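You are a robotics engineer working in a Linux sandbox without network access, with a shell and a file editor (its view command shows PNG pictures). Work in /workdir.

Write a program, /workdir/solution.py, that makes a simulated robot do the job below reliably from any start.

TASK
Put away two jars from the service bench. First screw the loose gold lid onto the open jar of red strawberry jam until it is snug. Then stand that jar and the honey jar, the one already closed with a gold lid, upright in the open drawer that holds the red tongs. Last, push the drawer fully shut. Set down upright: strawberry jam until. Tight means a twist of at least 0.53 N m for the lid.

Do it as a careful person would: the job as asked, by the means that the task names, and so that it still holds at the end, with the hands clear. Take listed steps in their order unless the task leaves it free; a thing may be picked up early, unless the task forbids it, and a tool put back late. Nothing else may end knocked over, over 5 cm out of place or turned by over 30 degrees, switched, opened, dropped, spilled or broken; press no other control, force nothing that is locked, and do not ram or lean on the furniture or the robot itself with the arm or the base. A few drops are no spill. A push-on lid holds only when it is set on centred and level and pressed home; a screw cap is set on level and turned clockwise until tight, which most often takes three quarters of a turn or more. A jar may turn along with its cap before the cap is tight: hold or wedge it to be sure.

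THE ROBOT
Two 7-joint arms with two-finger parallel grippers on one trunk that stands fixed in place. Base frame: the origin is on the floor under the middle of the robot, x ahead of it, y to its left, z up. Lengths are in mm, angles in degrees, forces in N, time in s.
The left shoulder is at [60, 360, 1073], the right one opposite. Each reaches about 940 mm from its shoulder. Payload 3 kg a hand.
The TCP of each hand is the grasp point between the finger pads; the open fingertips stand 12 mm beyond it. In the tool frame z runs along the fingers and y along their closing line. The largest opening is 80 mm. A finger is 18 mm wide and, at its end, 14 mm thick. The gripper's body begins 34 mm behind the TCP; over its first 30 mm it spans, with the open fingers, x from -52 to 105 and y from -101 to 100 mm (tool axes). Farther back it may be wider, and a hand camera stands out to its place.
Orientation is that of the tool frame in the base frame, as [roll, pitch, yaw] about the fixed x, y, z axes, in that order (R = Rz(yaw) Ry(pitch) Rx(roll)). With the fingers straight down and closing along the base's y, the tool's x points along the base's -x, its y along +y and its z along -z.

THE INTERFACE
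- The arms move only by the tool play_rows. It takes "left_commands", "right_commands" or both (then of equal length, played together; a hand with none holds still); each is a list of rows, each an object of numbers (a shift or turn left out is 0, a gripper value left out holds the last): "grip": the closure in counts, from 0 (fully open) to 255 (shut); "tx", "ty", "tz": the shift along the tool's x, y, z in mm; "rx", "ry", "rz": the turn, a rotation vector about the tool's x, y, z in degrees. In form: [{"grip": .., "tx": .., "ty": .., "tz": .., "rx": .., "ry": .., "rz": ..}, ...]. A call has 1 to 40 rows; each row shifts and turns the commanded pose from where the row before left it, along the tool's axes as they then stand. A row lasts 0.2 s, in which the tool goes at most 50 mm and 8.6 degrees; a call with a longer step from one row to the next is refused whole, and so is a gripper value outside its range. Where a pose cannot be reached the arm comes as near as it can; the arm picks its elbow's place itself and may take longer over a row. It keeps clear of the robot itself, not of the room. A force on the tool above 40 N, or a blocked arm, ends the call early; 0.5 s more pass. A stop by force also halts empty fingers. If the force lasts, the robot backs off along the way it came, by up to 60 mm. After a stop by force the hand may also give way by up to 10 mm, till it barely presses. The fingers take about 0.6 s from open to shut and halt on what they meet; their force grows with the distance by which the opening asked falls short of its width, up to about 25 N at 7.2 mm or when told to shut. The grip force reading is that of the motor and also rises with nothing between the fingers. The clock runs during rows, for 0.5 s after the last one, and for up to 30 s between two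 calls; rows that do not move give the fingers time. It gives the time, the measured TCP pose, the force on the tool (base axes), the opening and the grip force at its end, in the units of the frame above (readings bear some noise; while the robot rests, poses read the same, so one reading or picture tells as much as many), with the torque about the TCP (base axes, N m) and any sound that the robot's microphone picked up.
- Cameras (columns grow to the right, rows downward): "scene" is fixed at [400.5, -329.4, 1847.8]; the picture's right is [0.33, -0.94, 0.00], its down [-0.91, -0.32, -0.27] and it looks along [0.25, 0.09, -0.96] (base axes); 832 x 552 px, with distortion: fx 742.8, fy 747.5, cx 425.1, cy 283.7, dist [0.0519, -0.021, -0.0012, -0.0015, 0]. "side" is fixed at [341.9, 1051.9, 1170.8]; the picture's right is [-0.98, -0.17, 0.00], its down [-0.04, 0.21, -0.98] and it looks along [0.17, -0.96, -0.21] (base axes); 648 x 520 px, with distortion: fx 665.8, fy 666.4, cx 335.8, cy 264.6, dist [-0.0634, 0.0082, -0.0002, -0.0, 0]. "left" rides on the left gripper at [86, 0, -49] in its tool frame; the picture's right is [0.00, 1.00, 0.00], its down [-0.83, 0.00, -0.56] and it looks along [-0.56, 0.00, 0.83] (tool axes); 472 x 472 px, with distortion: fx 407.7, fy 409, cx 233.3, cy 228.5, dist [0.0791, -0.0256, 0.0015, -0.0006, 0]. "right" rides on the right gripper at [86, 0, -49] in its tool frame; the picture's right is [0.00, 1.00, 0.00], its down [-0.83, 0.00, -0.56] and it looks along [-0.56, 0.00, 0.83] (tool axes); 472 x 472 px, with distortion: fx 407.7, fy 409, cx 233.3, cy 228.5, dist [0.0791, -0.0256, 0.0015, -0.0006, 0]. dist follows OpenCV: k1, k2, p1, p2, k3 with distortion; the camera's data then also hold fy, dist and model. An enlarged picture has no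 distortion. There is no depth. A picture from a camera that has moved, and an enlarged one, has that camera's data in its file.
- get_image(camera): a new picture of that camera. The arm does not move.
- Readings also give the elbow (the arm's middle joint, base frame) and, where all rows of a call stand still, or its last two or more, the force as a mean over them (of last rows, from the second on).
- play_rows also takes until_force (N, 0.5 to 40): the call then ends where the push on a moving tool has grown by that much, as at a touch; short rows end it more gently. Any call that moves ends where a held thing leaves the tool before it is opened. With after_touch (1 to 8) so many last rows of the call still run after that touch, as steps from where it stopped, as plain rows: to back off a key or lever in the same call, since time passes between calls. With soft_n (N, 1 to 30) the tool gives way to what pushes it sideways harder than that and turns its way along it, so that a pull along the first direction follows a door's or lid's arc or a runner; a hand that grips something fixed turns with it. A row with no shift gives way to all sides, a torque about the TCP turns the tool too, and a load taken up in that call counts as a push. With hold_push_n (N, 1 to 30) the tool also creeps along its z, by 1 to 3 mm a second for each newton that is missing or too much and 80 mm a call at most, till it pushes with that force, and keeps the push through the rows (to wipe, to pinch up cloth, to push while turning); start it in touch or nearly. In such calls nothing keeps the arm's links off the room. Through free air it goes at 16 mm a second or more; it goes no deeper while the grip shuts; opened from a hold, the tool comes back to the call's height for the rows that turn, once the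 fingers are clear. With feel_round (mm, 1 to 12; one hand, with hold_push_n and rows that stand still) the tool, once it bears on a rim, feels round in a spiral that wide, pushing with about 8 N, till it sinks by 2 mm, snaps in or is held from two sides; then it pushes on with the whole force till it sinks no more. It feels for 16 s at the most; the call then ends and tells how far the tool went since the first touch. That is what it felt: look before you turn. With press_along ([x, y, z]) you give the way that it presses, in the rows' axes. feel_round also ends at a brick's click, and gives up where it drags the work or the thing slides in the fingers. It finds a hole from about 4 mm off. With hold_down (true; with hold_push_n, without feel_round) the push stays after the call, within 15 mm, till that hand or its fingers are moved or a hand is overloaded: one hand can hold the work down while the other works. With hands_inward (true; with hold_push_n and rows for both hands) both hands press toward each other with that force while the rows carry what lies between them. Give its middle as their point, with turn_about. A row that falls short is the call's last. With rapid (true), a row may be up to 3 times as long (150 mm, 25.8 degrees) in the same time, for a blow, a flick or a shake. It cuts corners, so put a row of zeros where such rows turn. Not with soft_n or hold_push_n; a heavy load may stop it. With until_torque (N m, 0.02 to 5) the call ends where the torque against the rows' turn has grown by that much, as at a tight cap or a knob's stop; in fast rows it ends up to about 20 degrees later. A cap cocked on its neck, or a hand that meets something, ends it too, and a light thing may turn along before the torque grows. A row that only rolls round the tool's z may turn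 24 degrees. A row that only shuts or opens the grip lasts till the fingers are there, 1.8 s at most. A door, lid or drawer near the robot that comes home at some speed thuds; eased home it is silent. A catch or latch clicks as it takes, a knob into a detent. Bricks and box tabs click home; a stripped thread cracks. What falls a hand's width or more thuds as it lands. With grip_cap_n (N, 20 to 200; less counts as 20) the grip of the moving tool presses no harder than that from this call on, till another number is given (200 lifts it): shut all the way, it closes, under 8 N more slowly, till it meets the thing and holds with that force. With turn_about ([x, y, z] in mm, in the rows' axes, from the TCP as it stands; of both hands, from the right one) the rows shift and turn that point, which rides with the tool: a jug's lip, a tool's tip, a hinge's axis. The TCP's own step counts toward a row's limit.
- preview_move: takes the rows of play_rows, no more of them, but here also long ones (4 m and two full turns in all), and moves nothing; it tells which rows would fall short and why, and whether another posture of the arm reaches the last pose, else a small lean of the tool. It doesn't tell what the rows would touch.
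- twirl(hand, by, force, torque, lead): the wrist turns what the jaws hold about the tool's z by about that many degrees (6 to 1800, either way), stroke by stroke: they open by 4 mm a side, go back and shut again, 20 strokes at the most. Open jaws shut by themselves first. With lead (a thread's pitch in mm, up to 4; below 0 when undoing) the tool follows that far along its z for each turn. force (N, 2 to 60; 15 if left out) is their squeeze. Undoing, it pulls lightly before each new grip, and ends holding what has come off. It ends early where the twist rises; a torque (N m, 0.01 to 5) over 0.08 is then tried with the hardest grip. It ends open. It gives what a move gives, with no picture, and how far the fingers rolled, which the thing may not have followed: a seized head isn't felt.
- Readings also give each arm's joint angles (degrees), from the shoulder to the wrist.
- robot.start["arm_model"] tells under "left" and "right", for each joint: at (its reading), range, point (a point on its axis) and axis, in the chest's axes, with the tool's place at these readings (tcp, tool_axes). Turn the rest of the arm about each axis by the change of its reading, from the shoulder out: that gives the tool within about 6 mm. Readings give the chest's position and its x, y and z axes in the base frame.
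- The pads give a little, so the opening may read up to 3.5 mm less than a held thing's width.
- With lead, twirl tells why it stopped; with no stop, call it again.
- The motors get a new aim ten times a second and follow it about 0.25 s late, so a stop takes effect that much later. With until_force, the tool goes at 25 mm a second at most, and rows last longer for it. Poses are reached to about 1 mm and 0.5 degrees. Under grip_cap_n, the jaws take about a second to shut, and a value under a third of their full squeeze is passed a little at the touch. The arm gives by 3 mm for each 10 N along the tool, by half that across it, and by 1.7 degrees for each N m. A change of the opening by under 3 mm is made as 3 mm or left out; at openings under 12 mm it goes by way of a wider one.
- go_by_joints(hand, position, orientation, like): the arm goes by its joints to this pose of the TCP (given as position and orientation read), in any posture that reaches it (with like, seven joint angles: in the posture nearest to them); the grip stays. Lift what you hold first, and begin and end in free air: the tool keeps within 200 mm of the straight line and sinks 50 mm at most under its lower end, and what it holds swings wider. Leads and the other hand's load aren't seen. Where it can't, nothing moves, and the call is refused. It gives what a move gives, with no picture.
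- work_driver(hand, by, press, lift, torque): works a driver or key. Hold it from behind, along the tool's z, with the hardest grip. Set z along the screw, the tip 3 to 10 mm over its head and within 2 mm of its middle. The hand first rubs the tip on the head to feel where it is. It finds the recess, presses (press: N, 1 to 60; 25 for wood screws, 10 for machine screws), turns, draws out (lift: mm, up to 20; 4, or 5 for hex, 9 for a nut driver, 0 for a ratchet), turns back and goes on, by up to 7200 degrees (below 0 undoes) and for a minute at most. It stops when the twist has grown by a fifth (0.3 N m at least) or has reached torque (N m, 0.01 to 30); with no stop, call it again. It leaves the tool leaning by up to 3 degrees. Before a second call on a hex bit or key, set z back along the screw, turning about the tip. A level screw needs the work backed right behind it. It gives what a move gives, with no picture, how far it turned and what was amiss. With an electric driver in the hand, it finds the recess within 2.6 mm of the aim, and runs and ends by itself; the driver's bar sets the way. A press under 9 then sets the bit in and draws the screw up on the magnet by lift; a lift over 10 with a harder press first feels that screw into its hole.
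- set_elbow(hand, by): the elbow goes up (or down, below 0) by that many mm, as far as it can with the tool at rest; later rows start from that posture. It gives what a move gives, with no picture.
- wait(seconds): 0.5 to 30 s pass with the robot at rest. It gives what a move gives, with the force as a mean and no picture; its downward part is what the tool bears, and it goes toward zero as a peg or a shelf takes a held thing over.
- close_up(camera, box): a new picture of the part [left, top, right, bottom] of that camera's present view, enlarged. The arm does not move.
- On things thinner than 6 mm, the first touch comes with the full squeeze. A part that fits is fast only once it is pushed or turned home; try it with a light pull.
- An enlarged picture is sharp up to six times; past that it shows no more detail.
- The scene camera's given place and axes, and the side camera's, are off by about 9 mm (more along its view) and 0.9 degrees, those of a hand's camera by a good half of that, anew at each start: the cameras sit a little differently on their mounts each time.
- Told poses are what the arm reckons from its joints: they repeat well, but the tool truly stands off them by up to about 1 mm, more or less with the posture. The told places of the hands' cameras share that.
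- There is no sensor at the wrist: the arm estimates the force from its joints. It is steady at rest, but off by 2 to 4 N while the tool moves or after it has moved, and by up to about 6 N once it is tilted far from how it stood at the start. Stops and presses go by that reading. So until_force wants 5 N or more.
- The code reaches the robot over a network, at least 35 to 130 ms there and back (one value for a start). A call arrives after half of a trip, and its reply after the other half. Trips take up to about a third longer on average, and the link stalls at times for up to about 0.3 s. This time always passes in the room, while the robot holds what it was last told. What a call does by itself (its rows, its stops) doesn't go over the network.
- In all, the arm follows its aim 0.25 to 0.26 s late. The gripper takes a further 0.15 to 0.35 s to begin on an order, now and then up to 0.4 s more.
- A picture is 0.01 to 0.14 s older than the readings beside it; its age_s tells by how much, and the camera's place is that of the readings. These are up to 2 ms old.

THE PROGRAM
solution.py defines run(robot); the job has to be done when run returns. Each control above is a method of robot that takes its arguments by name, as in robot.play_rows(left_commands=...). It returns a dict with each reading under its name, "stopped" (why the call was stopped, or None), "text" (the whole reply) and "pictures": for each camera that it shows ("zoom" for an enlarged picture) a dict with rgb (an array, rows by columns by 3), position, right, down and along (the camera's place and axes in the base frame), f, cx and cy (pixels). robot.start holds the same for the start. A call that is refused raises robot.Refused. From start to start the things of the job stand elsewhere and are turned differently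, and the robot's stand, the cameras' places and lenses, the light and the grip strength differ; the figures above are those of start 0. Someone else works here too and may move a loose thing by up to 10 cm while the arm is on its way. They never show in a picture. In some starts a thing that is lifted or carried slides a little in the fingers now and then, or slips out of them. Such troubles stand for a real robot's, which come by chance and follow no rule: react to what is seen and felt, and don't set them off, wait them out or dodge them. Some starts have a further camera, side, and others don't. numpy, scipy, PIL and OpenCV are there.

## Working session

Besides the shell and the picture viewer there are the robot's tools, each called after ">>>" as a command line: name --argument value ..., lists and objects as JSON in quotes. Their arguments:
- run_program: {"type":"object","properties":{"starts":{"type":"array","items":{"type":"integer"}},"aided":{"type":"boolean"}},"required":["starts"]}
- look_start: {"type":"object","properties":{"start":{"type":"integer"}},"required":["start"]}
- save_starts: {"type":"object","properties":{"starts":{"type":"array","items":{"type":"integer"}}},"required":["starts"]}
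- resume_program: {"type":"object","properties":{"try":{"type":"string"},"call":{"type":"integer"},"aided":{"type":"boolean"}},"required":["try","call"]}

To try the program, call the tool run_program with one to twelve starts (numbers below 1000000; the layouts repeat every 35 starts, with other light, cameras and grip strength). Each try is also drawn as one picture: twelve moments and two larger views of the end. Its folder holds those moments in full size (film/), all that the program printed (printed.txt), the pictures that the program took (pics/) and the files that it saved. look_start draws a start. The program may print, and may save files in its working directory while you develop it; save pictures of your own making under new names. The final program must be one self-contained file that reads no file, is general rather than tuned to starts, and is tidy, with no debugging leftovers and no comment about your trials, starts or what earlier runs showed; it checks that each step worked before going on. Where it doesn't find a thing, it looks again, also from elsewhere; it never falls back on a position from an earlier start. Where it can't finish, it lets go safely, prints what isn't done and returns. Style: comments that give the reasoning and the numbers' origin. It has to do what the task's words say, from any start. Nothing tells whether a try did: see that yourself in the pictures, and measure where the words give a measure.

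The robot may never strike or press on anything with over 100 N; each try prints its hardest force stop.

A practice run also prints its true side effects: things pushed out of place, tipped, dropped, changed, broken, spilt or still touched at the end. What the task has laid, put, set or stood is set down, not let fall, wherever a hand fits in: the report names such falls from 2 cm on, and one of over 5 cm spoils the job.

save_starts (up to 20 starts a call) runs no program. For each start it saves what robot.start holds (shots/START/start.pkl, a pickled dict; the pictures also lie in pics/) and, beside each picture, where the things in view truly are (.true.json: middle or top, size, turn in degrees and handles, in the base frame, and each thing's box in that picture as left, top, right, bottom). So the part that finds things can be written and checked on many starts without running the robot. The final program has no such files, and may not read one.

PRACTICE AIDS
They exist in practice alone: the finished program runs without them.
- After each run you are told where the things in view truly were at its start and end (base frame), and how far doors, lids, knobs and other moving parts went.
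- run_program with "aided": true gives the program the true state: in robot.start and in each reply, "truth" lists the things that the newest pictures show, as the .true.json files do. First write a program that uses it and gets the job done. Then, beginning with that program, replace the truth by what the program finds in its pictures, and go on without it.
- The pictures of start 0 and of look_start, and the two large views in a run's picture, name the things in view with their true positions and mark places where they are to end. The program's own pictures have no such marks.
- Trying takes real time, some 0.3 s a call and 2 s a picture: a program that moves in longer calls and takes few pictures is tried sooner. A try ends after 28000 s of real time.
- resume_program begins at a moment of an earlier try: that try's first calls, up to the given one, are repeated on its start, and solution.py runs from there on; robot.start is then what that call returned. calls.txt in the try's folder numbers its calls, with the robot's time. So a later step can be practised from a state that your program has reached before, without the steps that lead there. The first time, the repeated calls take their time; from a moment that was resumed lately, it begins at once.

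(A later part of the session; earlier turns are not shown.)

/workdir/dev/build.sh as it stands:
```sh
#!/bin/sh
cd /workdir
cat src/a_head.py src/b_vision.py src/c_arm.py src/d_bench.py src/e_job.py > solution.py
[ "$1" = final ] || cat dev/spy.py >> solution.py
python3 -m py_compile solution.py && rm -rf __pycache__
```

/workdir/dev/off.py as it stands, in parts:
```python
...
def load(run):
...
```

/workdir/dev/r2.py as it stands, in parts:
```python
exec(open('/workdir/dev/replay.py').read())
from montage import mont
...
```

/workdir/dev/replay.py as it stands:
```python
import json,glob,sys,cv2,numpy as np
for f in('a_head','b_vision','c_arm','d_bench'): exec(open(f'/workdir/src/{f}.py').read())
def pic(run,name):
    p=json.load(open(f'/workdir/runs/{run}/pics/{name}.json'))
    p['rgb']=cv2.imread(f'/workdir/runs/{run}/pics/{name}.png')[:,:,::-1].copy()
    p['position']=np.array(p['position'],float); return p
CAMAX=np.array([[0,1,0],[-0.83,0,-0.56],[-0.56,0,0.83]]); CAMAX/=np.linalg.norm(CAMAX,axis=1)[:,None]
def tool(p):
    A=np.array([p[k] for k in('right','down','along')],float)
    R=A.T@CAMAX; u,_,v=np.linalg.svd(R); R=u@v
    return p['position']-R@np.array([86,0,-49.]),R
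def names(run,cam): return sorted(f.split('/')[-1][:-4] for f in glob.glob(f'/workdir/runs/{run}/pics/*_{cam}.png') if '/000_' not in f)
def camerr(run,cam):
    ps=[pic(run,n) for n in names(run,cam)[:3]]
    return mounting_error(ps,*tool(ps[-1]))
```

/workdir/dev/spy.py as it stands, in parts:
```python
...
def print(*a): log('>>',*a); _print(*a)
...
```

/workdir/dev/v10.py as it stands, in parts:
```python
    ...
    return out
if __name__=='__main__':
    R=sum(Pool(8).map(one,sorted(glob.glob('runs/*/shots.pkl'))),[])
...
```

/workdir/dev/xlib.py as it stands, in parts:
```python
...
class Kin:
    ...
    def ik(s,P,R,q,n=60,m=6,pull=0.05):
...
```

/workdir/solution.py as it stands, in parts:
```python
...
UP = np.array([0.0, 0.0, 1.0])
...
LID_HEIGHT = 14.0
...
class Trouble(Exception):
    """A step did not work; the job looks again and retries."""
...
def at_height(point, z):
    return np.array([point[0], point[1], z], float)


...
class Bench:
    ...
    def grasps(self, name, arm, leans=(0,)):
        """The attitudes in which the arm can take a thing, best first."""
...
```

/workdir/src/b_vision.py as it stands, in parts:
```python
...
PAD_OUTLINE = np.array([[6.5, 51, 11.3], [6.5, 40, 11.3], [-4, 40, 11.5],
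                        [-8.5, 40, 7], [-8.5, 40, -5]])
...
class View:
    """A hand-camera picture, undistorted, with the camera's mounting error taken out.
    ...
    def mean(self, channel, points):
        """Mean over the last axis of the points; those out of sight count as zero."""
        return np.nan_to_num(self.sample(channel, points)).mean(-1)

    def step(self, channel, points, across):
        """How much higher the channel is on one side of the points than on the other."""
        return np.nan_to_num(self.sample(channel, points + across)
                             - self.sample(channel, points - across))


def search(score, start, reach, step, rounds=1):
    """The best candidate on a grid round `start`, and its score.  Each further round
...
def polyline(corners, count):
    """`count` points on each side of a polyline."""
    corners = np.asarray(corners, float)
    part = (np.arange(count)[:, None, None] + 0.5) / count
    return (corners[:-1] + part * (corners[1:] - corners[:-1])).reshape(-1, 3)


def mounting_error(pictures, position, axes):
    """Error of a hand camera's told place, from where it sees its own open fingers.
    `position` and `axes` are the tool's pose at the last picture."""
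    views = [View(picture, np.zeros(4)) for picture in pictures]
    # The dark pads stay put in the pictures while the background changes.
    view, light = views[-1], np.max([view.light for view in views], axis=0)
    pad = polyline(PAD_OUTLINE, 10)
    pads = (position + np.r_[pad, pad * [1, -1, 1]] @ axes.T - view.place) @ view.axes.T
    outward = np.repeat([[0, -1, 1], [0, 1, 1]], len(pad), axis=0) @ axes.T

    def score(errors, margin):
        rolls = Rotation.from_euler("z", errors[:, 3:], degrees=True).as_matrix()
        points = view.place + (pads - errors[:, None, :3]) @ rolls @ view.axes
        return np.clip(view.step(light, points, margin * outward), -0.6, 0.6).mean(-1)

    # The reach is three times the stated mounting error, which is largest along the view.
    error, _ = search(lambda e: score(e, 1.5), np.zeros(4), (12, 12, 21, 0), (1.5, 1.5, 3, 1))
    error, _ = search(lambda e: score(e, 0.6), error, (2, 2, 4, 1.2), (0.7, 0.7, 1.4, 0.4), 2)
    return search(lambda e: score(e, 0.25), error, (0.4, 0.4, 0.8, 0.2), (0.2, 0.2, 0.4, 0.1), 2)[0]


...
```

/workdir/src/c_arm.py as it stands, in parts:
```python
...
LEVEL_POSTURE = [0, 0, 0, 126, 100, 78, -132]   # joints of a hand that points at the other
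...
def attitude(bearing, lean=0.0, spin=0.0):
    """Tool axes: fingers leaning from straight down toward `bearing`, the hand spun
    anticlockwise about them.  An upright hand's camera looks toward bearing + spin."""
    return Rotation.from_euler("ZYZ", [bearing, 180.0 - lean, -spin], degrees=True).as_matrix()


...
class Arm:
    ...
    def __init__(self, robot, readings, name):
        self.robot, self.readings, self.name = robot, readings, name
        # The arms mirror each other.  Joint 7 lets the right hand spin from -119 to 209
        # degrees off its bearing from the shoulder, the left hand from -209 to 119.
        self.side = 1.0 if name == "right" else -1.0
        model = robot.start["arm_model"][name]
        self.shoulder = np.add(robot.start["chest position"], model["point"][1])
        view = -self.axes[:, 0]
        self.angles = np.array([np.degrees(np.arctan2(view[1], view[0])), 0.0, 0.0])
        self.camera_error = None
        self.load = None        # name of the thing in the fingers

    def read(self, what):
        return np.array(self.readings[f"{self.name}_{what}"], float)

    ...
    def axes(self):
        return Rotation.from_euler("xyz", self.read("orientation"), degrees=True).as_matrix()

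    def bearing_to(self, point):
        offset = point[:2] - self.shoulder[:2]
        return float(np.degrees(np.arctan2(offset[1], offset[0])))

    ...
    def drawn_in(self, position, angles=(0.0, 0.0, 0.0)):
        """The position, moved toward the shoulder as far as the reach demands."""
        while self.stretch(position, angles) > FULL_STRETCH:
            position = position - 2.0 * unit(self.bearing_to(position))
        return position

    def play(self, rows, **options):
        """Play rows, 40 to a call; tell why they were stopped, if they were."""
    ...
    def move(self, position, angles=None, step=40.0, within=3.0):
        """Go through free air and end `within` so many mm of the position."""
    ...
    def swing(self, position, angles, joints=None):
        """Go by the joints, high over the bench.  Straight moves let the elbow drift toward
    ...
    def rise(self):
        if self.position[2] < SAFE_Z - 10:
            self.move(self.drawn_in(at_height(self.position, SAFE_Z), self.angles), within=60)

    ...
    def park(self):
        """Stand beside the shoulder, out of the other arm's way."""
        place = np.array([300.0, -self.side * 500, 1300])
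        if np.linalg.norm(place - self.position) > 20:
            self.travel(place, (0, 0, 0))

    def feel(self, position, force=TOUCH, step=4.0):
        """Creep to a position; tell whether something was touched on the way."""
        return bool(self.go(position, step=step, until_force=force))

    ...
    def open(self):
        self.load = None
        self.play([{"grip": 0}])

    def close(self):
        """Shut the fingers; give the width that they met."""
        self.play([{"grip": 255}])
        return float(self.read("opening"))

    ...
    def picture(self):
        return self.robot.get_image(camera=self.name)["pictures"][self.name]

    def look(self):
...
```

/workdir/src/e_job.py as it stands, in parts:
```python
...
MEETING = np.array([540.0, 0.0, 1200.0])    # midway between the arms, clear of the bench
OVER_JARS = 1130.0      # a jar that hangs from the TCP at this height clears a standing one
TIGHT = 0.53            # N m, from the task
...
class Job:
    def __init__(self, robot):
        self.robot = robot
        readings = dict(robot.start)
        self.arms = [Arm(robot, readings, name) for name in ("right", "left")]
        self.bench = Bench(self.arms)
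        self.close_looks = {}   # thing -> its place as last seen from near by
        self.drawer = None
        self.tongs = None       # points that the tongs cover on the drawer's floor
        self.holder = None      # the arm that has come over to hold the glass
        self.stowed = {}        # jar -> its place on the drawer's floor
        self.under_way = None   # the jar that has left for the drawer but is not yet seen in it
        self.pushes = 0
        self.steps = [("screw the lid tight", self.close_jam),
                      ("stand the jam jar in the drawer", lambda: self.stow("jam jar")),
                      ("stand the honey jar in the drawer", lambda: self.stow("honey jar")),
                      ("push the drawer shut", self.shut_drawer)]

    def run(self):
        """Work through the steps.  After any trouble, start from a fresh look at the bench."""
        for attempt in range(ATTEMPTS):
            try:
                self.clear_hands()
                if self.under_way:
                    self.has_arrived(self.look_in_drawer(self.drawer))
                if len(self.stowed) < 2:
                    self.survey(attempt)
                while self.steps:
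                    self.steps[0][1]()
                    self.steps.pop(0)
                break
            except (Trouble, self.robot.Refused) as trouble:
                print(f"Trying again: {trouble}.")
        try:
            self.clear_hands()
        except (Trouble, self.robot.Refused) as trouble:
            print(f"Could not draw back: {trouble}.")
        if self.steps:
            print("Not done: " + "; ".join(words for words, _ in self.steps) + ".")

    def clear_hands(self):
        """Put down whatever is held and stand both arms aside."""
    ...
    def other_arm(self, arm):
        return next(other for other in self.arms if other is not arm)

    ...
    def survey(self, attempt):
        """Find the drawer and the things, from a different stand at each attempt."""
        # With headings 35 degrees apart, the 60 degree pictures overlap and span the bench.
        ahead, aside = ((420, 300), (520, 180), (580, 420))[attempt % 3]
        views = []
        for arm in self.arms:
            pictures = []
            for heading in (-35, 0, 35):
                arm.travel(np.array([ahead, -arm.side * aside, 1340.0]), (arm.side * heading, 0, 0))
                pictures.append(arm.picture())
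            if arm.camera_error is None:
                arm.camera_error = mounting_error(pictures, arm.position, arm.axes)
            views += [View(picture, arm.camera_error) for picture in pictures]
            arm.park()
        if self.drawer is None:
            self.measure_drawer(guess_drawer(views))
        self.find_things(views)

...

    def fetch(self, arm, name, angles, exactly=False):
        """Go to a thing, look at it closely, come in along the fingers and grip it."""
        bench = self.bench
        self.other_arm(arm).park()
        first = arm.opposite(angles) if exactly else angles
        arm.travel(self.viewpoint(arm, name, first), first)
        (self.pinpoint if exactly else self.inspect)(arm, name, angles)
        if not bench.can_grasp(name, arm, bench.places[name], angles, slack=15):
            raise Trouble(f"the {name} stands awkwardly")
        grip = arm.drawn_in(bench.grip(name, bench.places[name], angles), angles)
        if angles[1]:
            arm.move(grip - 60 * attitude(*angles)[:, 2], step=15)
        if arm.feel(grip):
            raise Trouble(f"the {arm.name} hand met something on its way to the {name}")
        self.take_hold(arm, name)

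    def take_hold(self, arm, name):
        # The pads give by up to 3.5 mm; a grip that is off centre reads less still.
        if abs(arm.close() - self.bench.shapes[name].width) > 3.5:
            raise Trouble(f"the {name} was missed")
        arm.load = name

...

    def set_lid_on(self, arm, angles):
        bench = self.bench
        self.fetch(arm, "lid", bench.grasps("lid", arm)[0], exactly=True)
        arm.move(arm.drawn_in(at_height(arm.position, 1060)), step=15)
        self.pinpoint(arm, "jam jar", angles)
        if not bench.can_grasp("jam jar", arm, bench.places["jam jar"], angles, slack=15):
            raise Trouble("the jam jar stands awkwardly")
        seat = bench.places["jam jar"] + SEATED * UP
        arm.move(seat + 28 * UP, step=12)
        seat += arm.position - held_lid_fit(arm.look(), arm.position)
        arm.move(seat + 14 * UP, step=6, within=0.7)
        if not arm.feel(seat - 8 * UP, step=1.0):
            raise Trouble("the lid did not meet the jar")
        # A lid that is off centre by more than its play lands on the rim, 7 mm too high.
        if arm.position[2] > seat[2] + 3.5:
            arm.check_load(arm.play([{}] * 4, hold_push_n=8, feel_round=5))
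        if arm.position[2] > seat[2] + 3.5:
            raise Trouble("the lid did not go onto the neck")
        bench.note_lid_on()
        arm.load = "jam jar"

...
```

View /workdir/dev/a.png

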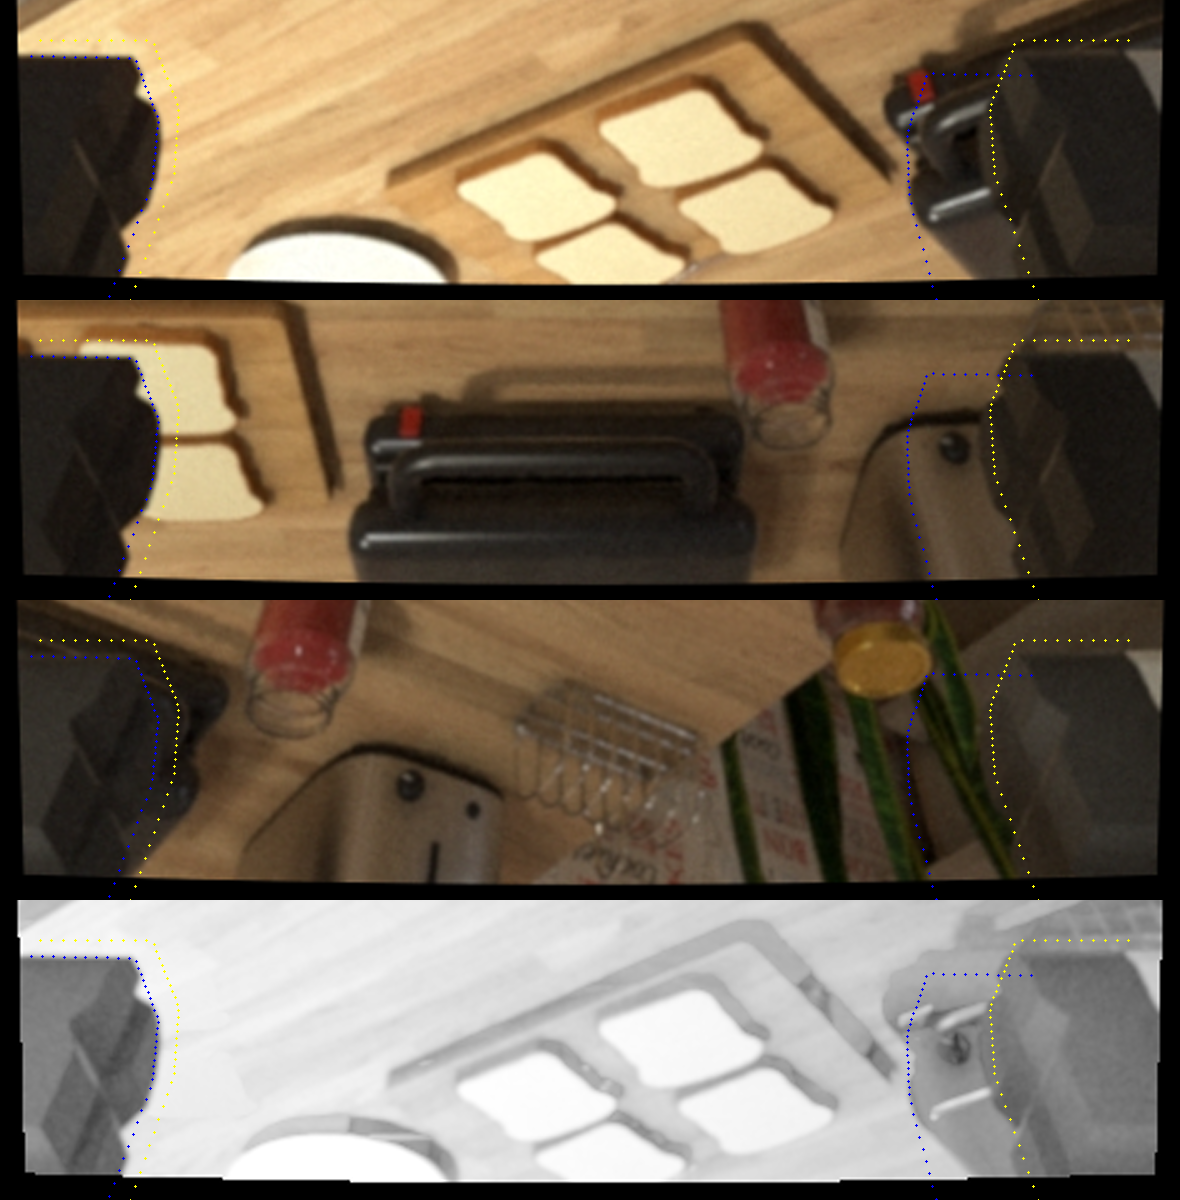

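```bash
cd /workdir && nproc && ls runs | wc -l && grep -l "lid slipped" runs/*/printed.txt | tr '\n' ' ' && echo && grep -c "neck" runs/*/printed.txt | grep -v ":0" ; cat > dev/c1.py <<'EOF'
exec(open('/workdir/dev/replay.py').read())
import os,pickle
from multiprocessing import Pool
def fit_mean(views,position,axes,clip=0.3):
    view=views[-1]
    pad = polyline(PAD_OUTLINE, 10)
    pads = (position + np.r_[pad, pad * [1, -1, 1]] @ axes.T - view.place) @ view.axes.T
    outward = np.repeat([[0, -1, 1], [0, 1, 1]], len(pad), axis=0) @ axes.T
    def score(errors, margin):
        rolls = Rotation.from_euler("z", errors[:, 3:], degrees=True).as_matrix()
        points = view.place + (pads - errors[:, None, :3]) @ rolls @ view.axes
        return sum(np.clip(view.step(v.light, points, margin * outward), -clip, clip).mean(-1) for v in views)/len(views)
    error, _ = search(lambda e: score(e, 1.5), np.zeros(4), (12, 12, 21, 0), (1.5, 1.5, 3, 1))
    error, _ = search(lambda e: score(e, 0.6), error, (2, 2, 4, 1.2), (0.7, 0.7, 1.4, 0.4), 2)
    return search(lambda e: score(e, 0.25), error, (0.4, 0.4, 0.8, 0.2), (0.2, 0.2, 0.4, 0.1), 2)[0]
def job(a):
    run,cam=a
    ns=names(run,cam)
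    if len(ns)<3 or not os.path.exists(f'/workdir/runs/{run}/pics/000_{cam}.png'): return None
    ps=[pic(run,n) for n in ns[:10]]; s=pic(run,'000_'+cam)
    if abs(tool(ps[0])[0][2]-1340)>5: return None
    T=tool(ps[2]); V=[View(p,np.zeros(4)) for p in [s]+ps]
    out=dict(max3=mounting_error(ps[:3],*T),max4=mounting_error([s]+ps[:3],*T),
             mean3=fit_mean(V[1:4],*T),mean4=fit_mean(V[:4],*T),ref=fit_mean(V[4:]+V[:4],*T))
    return run,cam,out
if __name__=='__main__':
    runs=[r for r in sorted(os.listdir('/workdir/runs')) if r[:3] in('013','024','037','038','040','044')]
    with Pool(os.cpu_count()) as P: R=[r for r in P.map(job,[(r,c) for r in runs for c in('right','left')]) if r]
    pickle.dump(R,open('c1.pkl','wb'))
    np.set_printoptions(precision=2,suppress=True,linewidth=200)
    for k in('max3','max4','mean3','mean4'):
        d=np.array([o[k]-o['ref'] for _,_,o in R]); n=np.linalg.norm(d[:,:3],axis=1)
        print(k,len(d),'median',np.median(d,0),'p90',np.percentile(n,90).round(2),'worst',[(R[i][0],R[i][1],n[i].round(1)) for i in np.argsort(-n)[:4]])
EOF
cd dev && time OMP_NUM_THREADS=1 timeout 570 python3 c1.py
```

```text
2
179
runs/010_start13/printed.txt runs/010_start30/printed.txt runs/013_start69/printed.txt runs/038_start1029/printed.txt runs/044_start1048/printed.txt 
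runs/044_start1048/printed.txt:10
max3 144 median [ 0.    0.15 -0.1   0.  ] p90 15.87 worst [('037_start1015', 'right', np.float64(39.2)), ('044_start1049', 'right', np.float64(17.9)), ('040_start1041', 'right', np.float64(17.8)), ('038_start1027', 'right', np.float64(17.3))]
max4 144 median [ 0.02  0.15 -0.1   0.  ] p90 15.89 worst [('037_start1015', 'right', np.float64(39.2)), ('044_start1049', 'right', np.float64(17.9)), ('040_start1041', 'right', np.float64(17.7)), ('038_start1027', 'right', np.float64(17.4))]
mean3 144 median [ 0.    0.1   0.   -0.05] p90 16.81 worst [('037_start1015', 'right', np.float64(40.8)), ('037_start1019', 'right', np.float64(30.9)), ('013_start70', 'right', np.float64(25.6)), ('038_start1035', 'right', np.float64(19.8))]
mean4 144 median [ 0.    0.1   0.   -0.05] p90 16.02 worst [('037_start1015', 'right', np.float64(39.5)), ('040_start1041', 'right', np.float64(18.1)), ('044_start1057', 'right', np.float64(18.0)), ('044_start1049', 'right', np.float64(17.7))]
real	2m24.655s
user	4m21.980s
sys	0m21.007s
```

```bash
cd /workdir/dev && cat > c2.py <<'EOF'
exec(open('/workdir/dev/c1.py').read().split("def job")[0])
R=pickle.load(open('c1.pkl','rb'))
def job(a):
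    run,cam,out=a
    ps=[pic(run,n) for n in names(run,cam)]
    ok=[p for p in ps[3:] if (z:=tool(p)[0][2])>1120 or z<900 or abs(z-1060)<4][:7]
    ps=[pic(run,'000_'+cam)]+ok+ps[:3]; T=tool(ps[-1])
    out['ref']=mounting_error(ps,*T); out['meanall']=fit_mean([View(p,np.zeros(4)) for p in ps],*T); out['n']=len(ps)
    return run,cam,out
if __name__=='__main__':
    with Pool(2) as P: R=P.map(job,R)
    pickle.dump(R,open('c2.pkl','wb'))
    np.set_printoptions(precision=2,suppress=True,linewidth=200)
    for k in('max3','max4','mean3','mean4','meanall'):
        d=np.array([o[k]-o['ref'] for _,_,o in R]); n=np.linalg.norm(d[:,:3],axis=1)
        print(k,len(d),'median',np.median(d,0),'p90',np.percentile(n,90).round(2),'worst',[(R[i][0][-6:],R[i][1][0],float(n[i].round(1))) for i in np.argsort(-n)[:7]])
    E=np.array([o['ref'] for _,_,o in R]); print('ref std',E.std(0),'max',abs(E).max(0))
    print([o for r,c,o in R if r=='044_start1056' and c=='right'])
EOF
time OMP_NUM_THREADS=1 timeout 570 python3 c2.py
```

```text
max3 144 median [0. 0. 0. 0.] p90 0.29 worst [('rt1056', 'r', 11.3), ('tart92', 'r', 0.6), ('rt1003', 'l', 0.5), ('rt1020', 'r', 0.5), ('rt1046', 'r', 0.4), ('rt1055', 'r', 0.4), ('rt1002', 'r', 0.3)]
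max4 144 median [0. 0. 0. 0.] p90 0.28 worst [('tart92', 'r', 0.6), ('rt1003', 'l', 0.5), ('rt1020', 'r', 0.4), ('rt1055', 'r', 0.4), ('rt1046', 'r', 0.4), ('rt1041', 'r', 0.4), ('rt1002', 'r', 0.3)]
mean3 144 median [-0.05 -0.05  0.2  -0.05] p90 6.21 worst [('rt1001', 'r', 33.9), ('rt1019', 'r', 30.6), ('rt1031', 'l', 16.6), ('tart95', 'r', 16.1), ('rt1047', 'r', 14.8), ('tart70', 'r', 11.0), ('rt1042', 'r', 10.8)]
mean4 144 median [-0.   -0.07  0.2  -0.05] p90 0.62 worst [('rt1001', 'r', 20.7), ('rt1056', 'r', 11.2), ('tart97', 'r', 11.2), ('rt1058', 'l', 10.3), ('rt1021', 'r', 8.0), ('rt1007', 'r', 6.1), ('rt1057', 'r', 2.3)]
meanall 144 median [ 0.   -0.15  0.2   0.  ] p90 0.51 worst [('rt1014', 'r', 0.7), ('rt1005', 'r', 0.7), ('rt1016', 'r', 0.6), ('rt1013', 'l', 0.6), ('tart79', 'r', 0.6), ('rt1015', 'r', 0.6), ('rt1047', 'r', 0.6)]
ref std [3.12 3.18 5.3  0.34] max [ 9.9   7.65 17.    1.1 ]
[{'max3': array([ 4.65, -5.5 , -8.4 , -1.1 ]), 'max4': array([ 1.85, -0.85,  1.3 ,  0.4 ]), 'mean3': array([ 4.7 ,  1.85, -4.5 , -0.9 ]), 'mean4': array([-1.15,  5.65, 10.2 ,  1.4 ]), 'ref': array([ 1.65, -0.85,  1.5 ,  0.3 ]), 'meanall': array([ 1.5 , -0.9 ,  1.8 ,  0.15]), 'n': 11}]
real	1m28.341s
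user	2m38.846s
sys	0m8.400s
```

```bash
cd /workdir && grep -n "tighten" runs/042_start1045/log.txt runs/042_start1019/log.txt | grep -v "spin<stroke" | cut -c1-230; sed -n 1,60p dev/xlib.py; python3 -c "
import pickle
s=pickle.load(open('shots/1/start.pkl','rb')); print(s['arm_model']['right']['range'], s['arm_model']['left']['range'])"
```

```text
runs/042_start1045/log.txt:56:   106.7 l move<tighten<close_jam [755.9, 85.2, 1016.3] [179.8, 0.4, -36.8] F [0.5, -2.0, -4.4] Tz -0.01 op 59.5 32.8 q [0, 46, 36, 64, -25, 76, -184]  
runs/042_start1045/log.txt:57:   107.7 l move<tighten<close_jam [756.7, 83.6, 1028.0] [180.0, 0.0, -36.3] F [1.1, -2.5, -6.0] Tz 0.01 op 59.5 33.1 q [0, 46, 36, 63, -25, 77, -183]  
runs/042_start1045/log.txt:58:   110.6 r swing<tighten<close_jam [540.7, -245.8, 1199.7] [41.1, 90.0, 131.4] F [-0.7, 2.5, -1.7] Tz -0.11 op 80.0 0.0 q [-6, -5, -6, 128, 82, 100, -124]  
runs/042_start1045/log.txt:59:   113.0 l move<tighten<close_jam [725.6, 95.3, 1200.5] [180.0, 0.0, -36.9] F [3.0, -1.2, -6.2] Tz -0.08 op 59.5 33.0 q [5, 42, 36, 42, -23, 100, -187]  
runs/042_start1045/log.txt:60:   115.7 l move<tighten<close_jam [540.2, -0.3, 1200.1] [-180.0, -0.1, 30.2] F [2.3, -3.0, -5.2] Tz 0.05 op 59.5 32.5 q [2, 8, 37, 90, -5, 82, -109]  
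runs/042_start1045/log.txt:61:   117.5 r move<tighten<close_jam [539.8, -146.6, 1130.2] [-175.8, 89.8, -86.0] F [-0.4, 0.8, -2.5] Tz -0.11 op 80.0 0.0 q [0, -1, 0, 133, 90, 89, -132]  
runs/042_start1045/log.txt:62:   120.8 r move<tighten<close_jam [540.2, -5.4, 1129.6] [173.9, 89.7, -96.2] F [0.4, -0.2, -2.4] Tz -0.09 op 80.0 0.1 q [9, 3, 9, 128, 102, 74, -133]  
runs/042_start1045/log.txt:63:   122.3 r close<tighten<close_jam [540.6, -5.4, 1129.6] [-174.2, 89.7, -84.4] F [0.2, 0.5, -2.9] Tz -0.06 op 69.4 34.9 q [9, 3, 9, 128, 102, 74, -133]  
runs/042_start1045/log.txt:72:   130.5 r open<dismiss_holder<tighten<close_jam [541.0, -5.9, 1129.6] [135.9, 90.0, -134.0] F [1.2, 1.2, -1.9] Tz -0.02 op 80.0 0.0 q [9, 3, 9, 128, 102, 75, -133]  
runs/042_start1045/log.txt:73:   133.1 r move<dismiss_holder<tighten<close_jam [539.7, -146.4, 1129.9] [147.9, 90.0, -122.0] F [0.3, 2.3, -4.3] Tz -0.04 op 80.0 0.0 q [0, -1, 0, 133, 90, 89, -132]  
runs/042_start1045/log.txt:74:   134.8 r move<dismiss_holder<tighten<close_jam [538.8, -245.8, 1200.6] [159.6, 89.7, -110.6] F [-0.7, 1.9, -2.0] Tz -0.12 op 80.0 0.1 q [-6, -5, -6, 129, 82, 99, -124]  
runs/042_start1045/log.txt:75:   137.7 r swing<travel<park<dismiss_holder<tighten<close_jam [299.9, -500.4, 1299.8] [179.8, 0.3, 179.8] F [2.1, 3.3, -0.5] Tz 0.06 op 80.0 0.1 q [-31, -46, 0, 125, 0, 101, -30]  
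runs/042_start1019/log.txt:57:   111.0 r move<tighten<close_jam [623.0, -817.5, 1021.7] [179.9, 0.0, 35.9] F [0.4, -1.2, -3.2] Tz 0.15 op 60.2 34.7 q [-10, 42, -42, 74, 28, 73, 91]  
runs/042_start1019/log.txt:58:   112.0 r move<tighten<close_jam [622.4, -817.2, 1027.9] [179.9, 0.0, 35.9] F [1.3, -0.5, -3.6] Tz 0.19 op 60.2 35.3 q [-10, 41, -42, 74, 28, 74, 91]  
runs/042_start1019/log.txt:59:   115.0 l swing<tighten<close_jam [540.3, 246.0, 1199.8] [-175.8, 90.0, 94.0] F [-0.9, 0.0, 2.8] Tz 0.41 op 80.0 0.0 q [-5, -5, -6, 129, 82, 100, -124]  
runs/042_start1019/log.txt:60:   117.4 r move<tighten<close_jam [616.6, -813.0, 1200.3] [-179.7, 0.0, 35.9] F [-0.7, 0.8, -2.3] Tz 0.06 op 60.2 34.5 q [-22, 44, -40, 39, 27, 102, 96]  
runs/042_start1019/log.txt:61:   124.4 r move<tighten<close_jam [540.4, 0.2, 1199.7] [180.0, 0.1, -150.0] F [-0.4, -0.5, -1.4] Tz 0.19 op 60.2 35.1 q [43, 7, -7, 90, 0, 82, 6]  
runs/042_start1019/log.txt:62:   126.2 l move<tighten<close_jam [540.1, 145.5, 1129.7] [46.2, 90.0, -44.0] F [-0.8, -0.8, 2.3] Tz 0.35 op 80.0 0.0 q [0, 0, 0, 133, 90, 89, -132]  
runs/042_start1019/log.txt:63:   129.6 l move<tighten<close_jam [540.6, 7.2, 1129.7] [41.2, 90.0, -48.6] F [-1.0, 0.4, 2.0] Tz 0.27 op 80.0 0.0 q [10, 3, 9, 128, 103, 75, -133]  
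runs/042_start1019/log.txt:64:   131.5 l close<tighten<close_jam [540.8, 6.8, 1129.4] [-118.1, 89.8, 152.2] F [1.3, 0.3, 2.3] Tz 0.28 op 69.1 35.1 q [10, 3, 9, 128, 103, 74, -133]  
runs/042_start1019/log.txt:77:   143.7 l open<dismiss_holder<tighten<close_jam [540.7, 6.7, 1129.7] [-173.8, 89.6, 96.3] F [-0.5, 0.1, 1.5] Tz 0.25 op 80.0 0.0 q [10, 3, 9, 128, 102, 74, -133]  
runs/042_start1019/log.txt:78:   146.1 l move<dismiss_holder<tighten<close_jam [539.0, 145.8, 1129.8] [-90.5, 89.8, 179.8] F [-1.0, -0.8, 1.4] Tz 0.38 op 80.0 0.1 q [0, -1, 0, 134, 90, 89, -132]  
runs/042_start1019/log.txt:79:   147.9 l move<dismiss_holder<tighten<close_jam [539.6, 246.4, 1199.6] [82.2, 89.8, -7.9] F [-0.1, -2.0, 0.8] Tz 0.17 op 80.0 0.0 q [-5, -5, -6, 129, 82, 100, -124]  
runs/042_start1019/log.txt:80:   150.9 l swing<travel<park<dismiss_holder<tighten<close_jam [299.9, 500.1, 1300.0] [180.0, -0.1, 179.9] F [0.0, -0.3, -0.9] Tz 0.19 op 80.0 0.1 q [-31, -46, 0, 124, 0, 101, -30]  
import numpy as np, pickle, cv2
from scipy.spatial.transform import Rotation as Rot
def down(yaw=0,tilt=0,roll=0):
    return (Rot.from_euler('z',yaw,degrees=True)*Rot.from_euler('y',180-tilt,degrees=True)*Rot.from_euler('z',roll,degrees=True)).as_matrix()
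class B:
    def __init__(s,robot): s.r=robot; s.s=robot.start; s.shots=[]; s.truth=robot.start.get('truth')
    def call(s,name,**k):
        o=getattr(s.r,name)(**k)
        if 'left_position' in o: s.s=o
        return o
    def pose(s,h): return np.array(s.s[h+'_position']),Rot.from_euler('xyz',s.s[h+'_orientation'],degrees=True).as_matrix()
    def rows(s,h,P,R=None,step=40,rs=8):
        p,r=s.pose(h); R=r if R is None else R; P=np.array(P,float)
        w=Rot.from_matrix(r.T@R).as_rotvec(degrees=True)
        n=int(max(1,np.ceil(np.linalg.norm(P-p)/step),np.ceil(np.linalg.norm(w)/rs)))
        out=[]
        for i in range(n):
            ri=r@Rot.from_rotvec(w*i/n,degrees=True).as_matrix(); t=ri.T@(P-p)/n
            out.append(dict(tx=t[0],ty=t[1],tz=t[2],rx=w[0]/n,ry=w[1]/n,rz=w[2]/n))
        return [{k:float(v) for k,v in x.items()} for x in out]
    def play(s,h,rows,**k):
        for i in range(0,len(rows),40):
            o=s.call('play_rows',**{h+'_commands':rows[i:i+40]},**k)
            if o['stopped']: print('STOP',o['stopped']); break
        return o
    def move(s,h,P,R=None,step=40,**k):
        o=s.play(h,s.rows(h,P,R,step),**k); s.show(h,'move '+str(np.round(P,1))); return o
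    def grip(s,h,g,**k):
        o=s.play(h,[{'grip':g}],**k); s.show(h,f'grip {g}'); return o
    def show(s,h,t=''):
        o=s.s; print(t,'| t',o['time_s'],o[h+'_position'],o[h+'_orientation'],'F',o[h+'_wrist_force'],'T',o[h+'_wrist_torque'],'open',o[h+'_opening'],o[h+'_grip_force'],'q',o[h+'_joint angles'])
    def pic(s,c,tag=''):
        o=s.call('get_image',camera=c); p=o['pictures'][c]; s.shots.append(dict(tag=tag,cam=c,pic=p,state={k:v for k,v in o.items() if k!='pictures'}))
        pickle.dump(s.shots,open('shots.pkl','wb')); s.truth=o.get('truth'); return p
def find(tr,name,low=False):
    for t in tr['things'] if isinstance(tr,dict) else tr:
        if t['name'].startswith(name) and 'centre' in t and (not low or t['centre'][2]<950): return np.array(t['centre'])
def rodr(a,t):
    K=np.array([[0,-a[2],a[1]],[a[2],0,-a[0]],[-a[1],a[0],0]]); return np.eye(3)+np.sin(t)*K+(1-np.cos(t))*K@K
class Kin:
    def __init__(s,start,h):
        m=start['arm_model'][h]; c=np.array(start['chest position'])
        s.at=np.array(m['at']); s.lo,s.hi=np.array(m['range']).T; s.pt=np.array(m['point'])+c; s.ax=np.array(m['axis']); s.ax/=np.linalg.norm(s.ax,axis=1)[:,None]
        s.tcp=np.array(m['tcp'])+c; s.R=Rot.from_matrix(np.array(m['tool_axes']).T).as_matrix()
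    def fk(s,q):
        R=np.eye(3); t=np.zeros(3); P=[];A=[]
        for p,a,d in zip(s.pt,s.ax,np.radians(q-s.at)):
            P.append(R@p+t); A.append(R@a); r=rodr(a,d); t=t+R@(p-r@p); R=R@r
        return R@s.tcp+t,R@s.R,np.array(P),np.array(A)
    def ik(s,P,R,q,n=60,m=6,pull=0.05):
        q=np.array(q,float); mid=(s.lo+s.hi)/2; half=(s.hi-s.lo)/2
        for i in range(n):
            p,r,Ps,A=s.fk(q); e=np.r_[(P-p)/300,Rot.from_matrix(R@r.T).as_rotvec()]
            J=np.r_[np.cross(A,p-Ps).T/300,A.T]; Ji=J.T@np.linalg.inv(J@J.T+0.002*np.eye(6))
            d=Ji@e
            if i<n-12:
                u=(q-mid)/half; d+=(np.eye(7)-np.linalg.pinv(J)@J)@(-pull*10*u**5/np.radians(half)*2)
            d*=min(1,0.3/(np.abs(d).max()+1e-9)); q=np.clip(q+np.degrees(d),s.lo+m,s.hi-m)
        p,r,Ps,A=s.fk(q); return q,np.linalg.norm(P-p)+300*Rot.from_matrix(R@r.T).magnitude(),Ps
[[-164.0, 164.0], [-99.0, 99.0], [-164.0, 164.0], [6.0, 174.0], [-164.0, 164.0], [-33.0, 179.0], [-209.0, 119.0]] [[-164.0, 164.0], [-99.0, 99.0], [-164.0, 164.0], [6.0, 174.0], [-164.0, 164.0], [-33.0, 179.0], [-209.0, 119.0]]
```

```bash
cd /workdir/dev && cat > k1.py <<'EOF'
import pickle,numpy as np
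from xlib import Kin
for f in('a_head','b_vision','c_arm'): exec(open(f'/workdir/src/{f}.py').read())
s=pickle.load(open('../shots/1/start.pkl','rb')); K=Kin(s,'right'); L=Kin(s,'left')
np.set_printoptions(precision=0,suppress=True)
for x in (480,540,600):
  for z in (1200,1260,1320):
    for y in (-28,-150):
        q,e,_=K.ik(np.array([x,y,z-8.]),attitude(90,89.9,0),LEVEL_POSTURE,pull=0.0)
        print(x,y,z,q,round(e,1),end=' | ')
    q,e,_=L.ik(np.array([x,0,z*1.]),attitude(-90,0,0),[37,10,0,80,0,80,-53],pull=0.0); print('upper',q,round(e,1))
for sp in(-90,90):
    q,e,_=K.ik(np.array([540,-28,1300.]),attitude(90,89.9,sp),[0,0,0,115,100,78,-112-sp],pull=0.0,m=1); print(sp,q,round(e,1),attitude(90,89.9,sp)[:,0])
EOF
python3 k1.py
```

```text
480 -28 1200 [   9.  -13.   10.  138.  103.   76. -126.] 0.0 | 480 -150 1200 [   0.  -17.    0.  142.   90.   90. -125.] 0.0 | upper [ 39.  -2.   2. 102.   0.  80. -49.] 0.0
480 -28 1260 [   9.  -17.    9.  135.  101.   75. -119.] 0.0 | 480 -150 1260 [   1.  -21.   -0.  139.   90.   89. -118.] 0.0 | upper [ 39.  -0.   1.  91.   0.  89. -49.] 0.0
480 -28 1320 [   9.  -20.    9.  130.   99.   74. -111.] 0.0 | 480 -150 1320 [   1.  -24.   -0.  134.   90.   89. -110.] 0.0 | upper [ 39.   3.   1.  78.  -0.  99. -49.] 0.0
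540 -28 1200 [   8.   -3.    8.  128.  100.   76. -126.] 0.0 | 540 -150 1200 [   0.   -6.    0.  132.   90.   90. -125.] 0.0 | upper [ 37.   7.  -0.  91.   0.  82. -53.] 0.0
540 -28 1260 [   8.   -7.    8.  124.   99.   76. -118.] 0.0 | 540 -150 1260 [   1.  -10.   -0.  128.   90.   90. -118.] 0.0 | upper [ 37.   9.  -0.  79.   0.  92. -53.] 0.0
540 -28 1320 [   8.  -10.    8.  120.   97.   75. -111.] 0.0 | 540 -150 1320 [   1.  -13.   -0.  123.   90.   89. -110.] 0.0 | upper [ 37.  14.  -0.  63.   0. 103. -53.] 0.0
600 -28 1200 [   8.    6.    8.  117.   98.   77. -124.] 0.0 | 600 -150 1200 [   0.    3.    0.  120.   90.   90. -123.] 0.0 | upper [ 35.  17.  -1.  77.   0.  86. -57.] 0.0
600 -28 1260 [   8.    3.    8.  113.   96.   76. -117.] 0.0 | 600 -150 1260 [   0.   -0.    0.  117.   90.   90. -117.] 0.0 | upper [ 35.  21.  -2.  62.   1.  97. -57.] 0.0
600 -28 1320 [   8.    0.    8.  109.   95.   75. -110.] 0.0 | 600 -150 1320 [   0.   -3.   -0.  112.   90.   90. -110.] 0.0 | upper [ 34.  36.  -1.  27.   1. 117. -56.] 2.7
-90 [  8.  -9.   9. 121.  97.  75. -22.] 0.0 [-1.  0. -0.]
90 [   8.   -9.    9.  121.   97.   75. -202.] 0.0 [ 1. -0. -0.]
```

```bash
cd /workdir && cp src/e_job.py dev/e_job_044.py && cp src/c_arm.py dev/c_arm_044.py && python3 - <<'EOF'
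def edit(p,pairs):
    s=open(p).read()
    for old,new in pairs:
        assert s.count(old)==1,old
        s=s.replace(old,new)
    open(p,'w').write(s)

edit('src/c_arm.py',[
("""        self.camera_error = None
""","""        self.camera_error = None
        self.finger_pictures = [robot.start["pictures"][name]]   # all with the fingers open
"""),
("""        return self.robot.get_image(camera=self.name)["pictures"][self.name]
""","""        picture = self.robot.get_image(camera=self.name)["pictures"][self.name]
        if self.read("opening") > 79:
            self.finger_pictures.append(picture)
        return picture
"""),
])
edit('src/b_vision.py',[
("""    # The dark pads stay put in the pictures while the background changes.
""","""    # The dark pads stay put in the pictures while the background changes; the more
    # pictures there are, the surer it is that each pad has had a bright one.
"""),
])
edit('src/e_job.py',[
("""OVER_JARS = 1130.0 ""","""TURNING = np.array([520.0, 0.0, 1320.0])    # up here joint 7 rolls a level hand right over
OVER_JARS = 1130.0 """),
("""        self.pushes = 0
""","""        self.pushes = 0
        self.had_trouble = False
"""),
("""                print(f"Trying again: {trouble}.")
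        try:
            self.clear_hands()
        except (Trouble, self.robot.Refused) as trouble:
            print(f"Could not draw back: {trouble}.")
""","""                print(f"Trying again: {trouble}.")
                self.had_trouble = True
        for _ in range(2):
            try:
                self.clear_hands()
                break
            except (Trouble, self.robot.Refused) as trouble:
                print(f"Could not draw back: {trouble}.")
"""),
("""            if arm.camera_error is None:
                arm.camera_error = mounting_error(pictures, arm.position, arm.axes)
""","""            arm.camera_error = mounting_error(arm.finger_pictures, arm.position, arm.axes)
"""),
('''    def fetch(self, arm, name, angles, exactly=False):
        """Go to a thing, look at it closely, come in along the fingers and grip it."""
''','''    def approach(self, arm, name, angles, exactly):
        """Go to a thing and look at it closely; give the TCP's position for gripping it."""
'''),
("""        grip = arm.drawn_in(bench.grip(name, bench.places[name], angles), angles)
        if angles[1]:
            arm.move(grip - 60 * attitude(*angles)[:, 2], step=15)
        if arm.feel(grip):
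            raise Trouble(f"the {arm.name} hand met something on its way to the {name}")
        self.take_hold(arm, name)
""",'''        return arm.drawn_in(bench.grip(name, bench.places[name], angles), angles)

    def grasp(self, arm, name, grip):
        """Come in along the fingers and grip a thing."""
        if arm.angles[1]:
            arm.move(grip - 60 * attitude(*arm.angles)[:, 2], step=15)
        if arm.feel(grip):
            raise Trouble(f"the {arm.name} hand met something on its way to the {name}")
        self.take_hold(arm, name)

    def fetch(self, arm, name, angles, exactly=False):
        self.grasp(arm, name, self.approach(arm, name, angles, exactly))
'''),
("""    def set_lid_on(self, arm, angles):
        bench = self.bench
        self.fetch(arm, "lid", bench.grasps("lid", arm)[0], exactly=True)
        arm.move(arm.drawn_in(at_height(arm.position, 1060)), step=15)
""",'''    def fetch_lid(self, arm):
        """Take the lid from above and lift it over the jars, the right way up."""
        grip = self.approach(arm, "lid", self.bench.grasps("lid", arm)[0], exactly=True)
        # A lid that has fallen may lie on its top, and its outline is the same either way.
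        upside_down = self.had_trouble and self.feels_hollow(arm, grip)
        self.grasp(arm, "lid", grip)
        arm.move(arm.drawn_in(at_height(arm.position, 1060)), step=15)
        if upside_down:
            self.turn_lid_over(arm)

    def feels_hollow(self, arm, grip):
        """Whether the shut fingers meet nothing in the lid's middle, 9 mm below its top."""
        arm.move(grip + 30 * UP, step=20)
        arm.close()
        touched = arm.feel(grip + 2 * UP, step=2)
        arm.move(grip + 30 * UP, step=10)
        arm.open()
        return not touched

    def turn_lid_over(self, arm):
        """Let the other hand pinch the held lid by its edge, roll it over and give it back."""
        helper = self.other_arm(arm)
        inward = np.array([0.0, helper.side, 0.0])
        # The lid's middle is 8 mm below the TCP.  The pads reach just over its rim, which
        # keeps the hands' bodies apart, and open to 30 mm, which fits under the upper one.
        edge = TURNING - 8 * UP - 27 * inward
        back, aside = edge - 90 * inward, edge - 220 * inward
        ajar = [{"grip": 160}]
        level, before, after = ((helper.side * 90, 89.9, helper.side * spin)
                                for spin in (0, -90, 90))
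        helper.swing(aside, level, LEVEL_POSTURE)
        try:
            # The upper hand turns its camera, which juts out, away from the helper.
            bearing = arm.bearing_to(TURNING)
            arm.rise()
            arm.move(TURNING, (bearing, 0, arm.side * 90 - bearing))
            helper.play(ajar)
            helper.move(back, before)
            helper.move(edge, step=8, within=1.5)
            if abs(helper.close() - LID_HEIGHT) > 4:
                raise Trouble("the lid's edge was missed")
            arm.open()
            helper.move(back, step=15)
            helper.move(back, after)
            helper.move(edge, step=8, within=1.5)
            self.take_hold(arm, "lid")
        finally:
            helper.play(ajar)
            helper.move(aside, step=20)
            helper.open()
            helper.park()

    def set_lid_on(self, arm, angles):
        bench = self.bench
        self.fetch_lid(arm)
'''),
])
EOF
cat > dev/fliptest.py <<'EOF'


_fetch_lid = Job.fetch_lid
def _flip_first(self, arm):
    _fetch_lid(self, arm)
    if not self.had_trouble:
        self.turn_lid_over(arm)
        raise Trouble("TEST: lid laid upside down")
Job.fetch_lid = _flip_first
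ATTEMPTS = 3
EOF
dev/build.sh && cat dev/fliptest.py >> solution.py; sed -n '/def set_lid_on/,/def tighten/p' src/e_job.py
```

```text
    def set_lid_on(self, arm, angles):
        bench = self.bench
        self.fetch_lid(arm)
        self.pinpoint(arm, "jam jar", angles)
        if not bench.can_grasp("jam jar", arm, bench.places["jam jar"], angles, slack=15):
            raise Trouble("the jam jar stands awkwardly")
        seat = bench.places["jam jar"] + SEATED * UP
        arm.move(seat + 28 * UP, step=12)
        seat += arm.position - held_lid_fit(arm.look(), arm.position)
        arm.move(seat + 14 * UP, step=6, within=0.7)
        if not arm.feel(seat - 8 * UP, step=1.0):
            raise Trouble("the lid did not meet the jar")
        # A lid that is off centre by more than its play lands on the rim, 7 mm too high.
        if arm.position[2] > seat[2] + 3.5:
            arm.check_load(arm.play([{}] * 4, hold_push_n=8, feel_round=5))
        if arm.position[2] > seat[2] + 3.5:
            raise Trouble("the lid did not go onto the neck")
        bench.note_lid_on()
        arm.load = "jam jar"

    def tighten(self, arm):
```

>>> run_program --starts '[1048]' --aided true

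```text
start 1048: the program ran to its end; ended at 417 s after 186 calls; force stops 0; side effects: honey was dropped, not set down; honey/cap was dropped, not set down; picture: runs/045_start1048/film.png
truly, at the start (base frame, mm): strawberry jam jar middle [824.0, -284.0, 951.0], turned 147.0 degrees; second left service bench drawer inside top [801.0, 77.0, 610.0], turned -90.0 degrees; honey jar middle [743.0, 299.0, 948.0], turned -80.0 degrees; second left service bench drawer middle [729.0, 77.0, 626.0], slid to 240.0 (shut 0.0, open 655.0); lid middle [743.0, 299.0, 992.0], turned -80.0 degrees; lid middle [730.0, 43.0, 907.0], turned -90.0 degrees; toast rack middle [965.0, 273.0, 960.0], turned -90.0 degrees
truly, at the end (base frame, mm): strawberry jam jar middle [772.0, 11.0, 661.0], turned -149.0 degrees; honey jar middle [883.0, 206.0, 658.0], turned -54.0 degrees; second left service bench drawer middle [969.0, 77.0, 626.0], slid to -0.0 (shut 0.0, open 655.0)
truly, parts that move: second left service bench drawer slides from 0 (shut) to 655 (open) mm: 240 at the start, 0 to 244.8 on the way, -0 at the end; toaster browning dial turns from 0 (shut) to 250 (open) degrees: 100 at the start, 100 to 100 on the way, 100 at the end; top left service bench drawer slides from 0 (shut) to 655 (open) mm: 0 at the start, 0 to 0 on the way, -0 at the end; toaster cancel button slides from 0 (shut) to 2 (open) mm: -0 at the start, -0 to -0 on the way, -0 at the end; sandwich press switch turns from -7 (shut) to 7 (open) degrees: -7 at the start, -7 to -7 on the way, -7 at the end; sandwich press lid turns from 0 (shut) to 100 (open) degrees: -0 at the start, -0 to -0 on the way, -0 at the end; left service bench cupboard door turns from 0 (shut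) to 94 (open) degrees: 0 at the start, 0 to 0 on the way, 0 at the end; third left service bench drawer slides from 0 (shut) to 655 (open) mm: 0 at the start, 0 to 0 on the way, 0 at the end
Trying again: TEST: lid laid upside down.
The lid is tight: it took a twist of 0.98 N m.
Trying again: the honey jar slipped out of the left hand.
```

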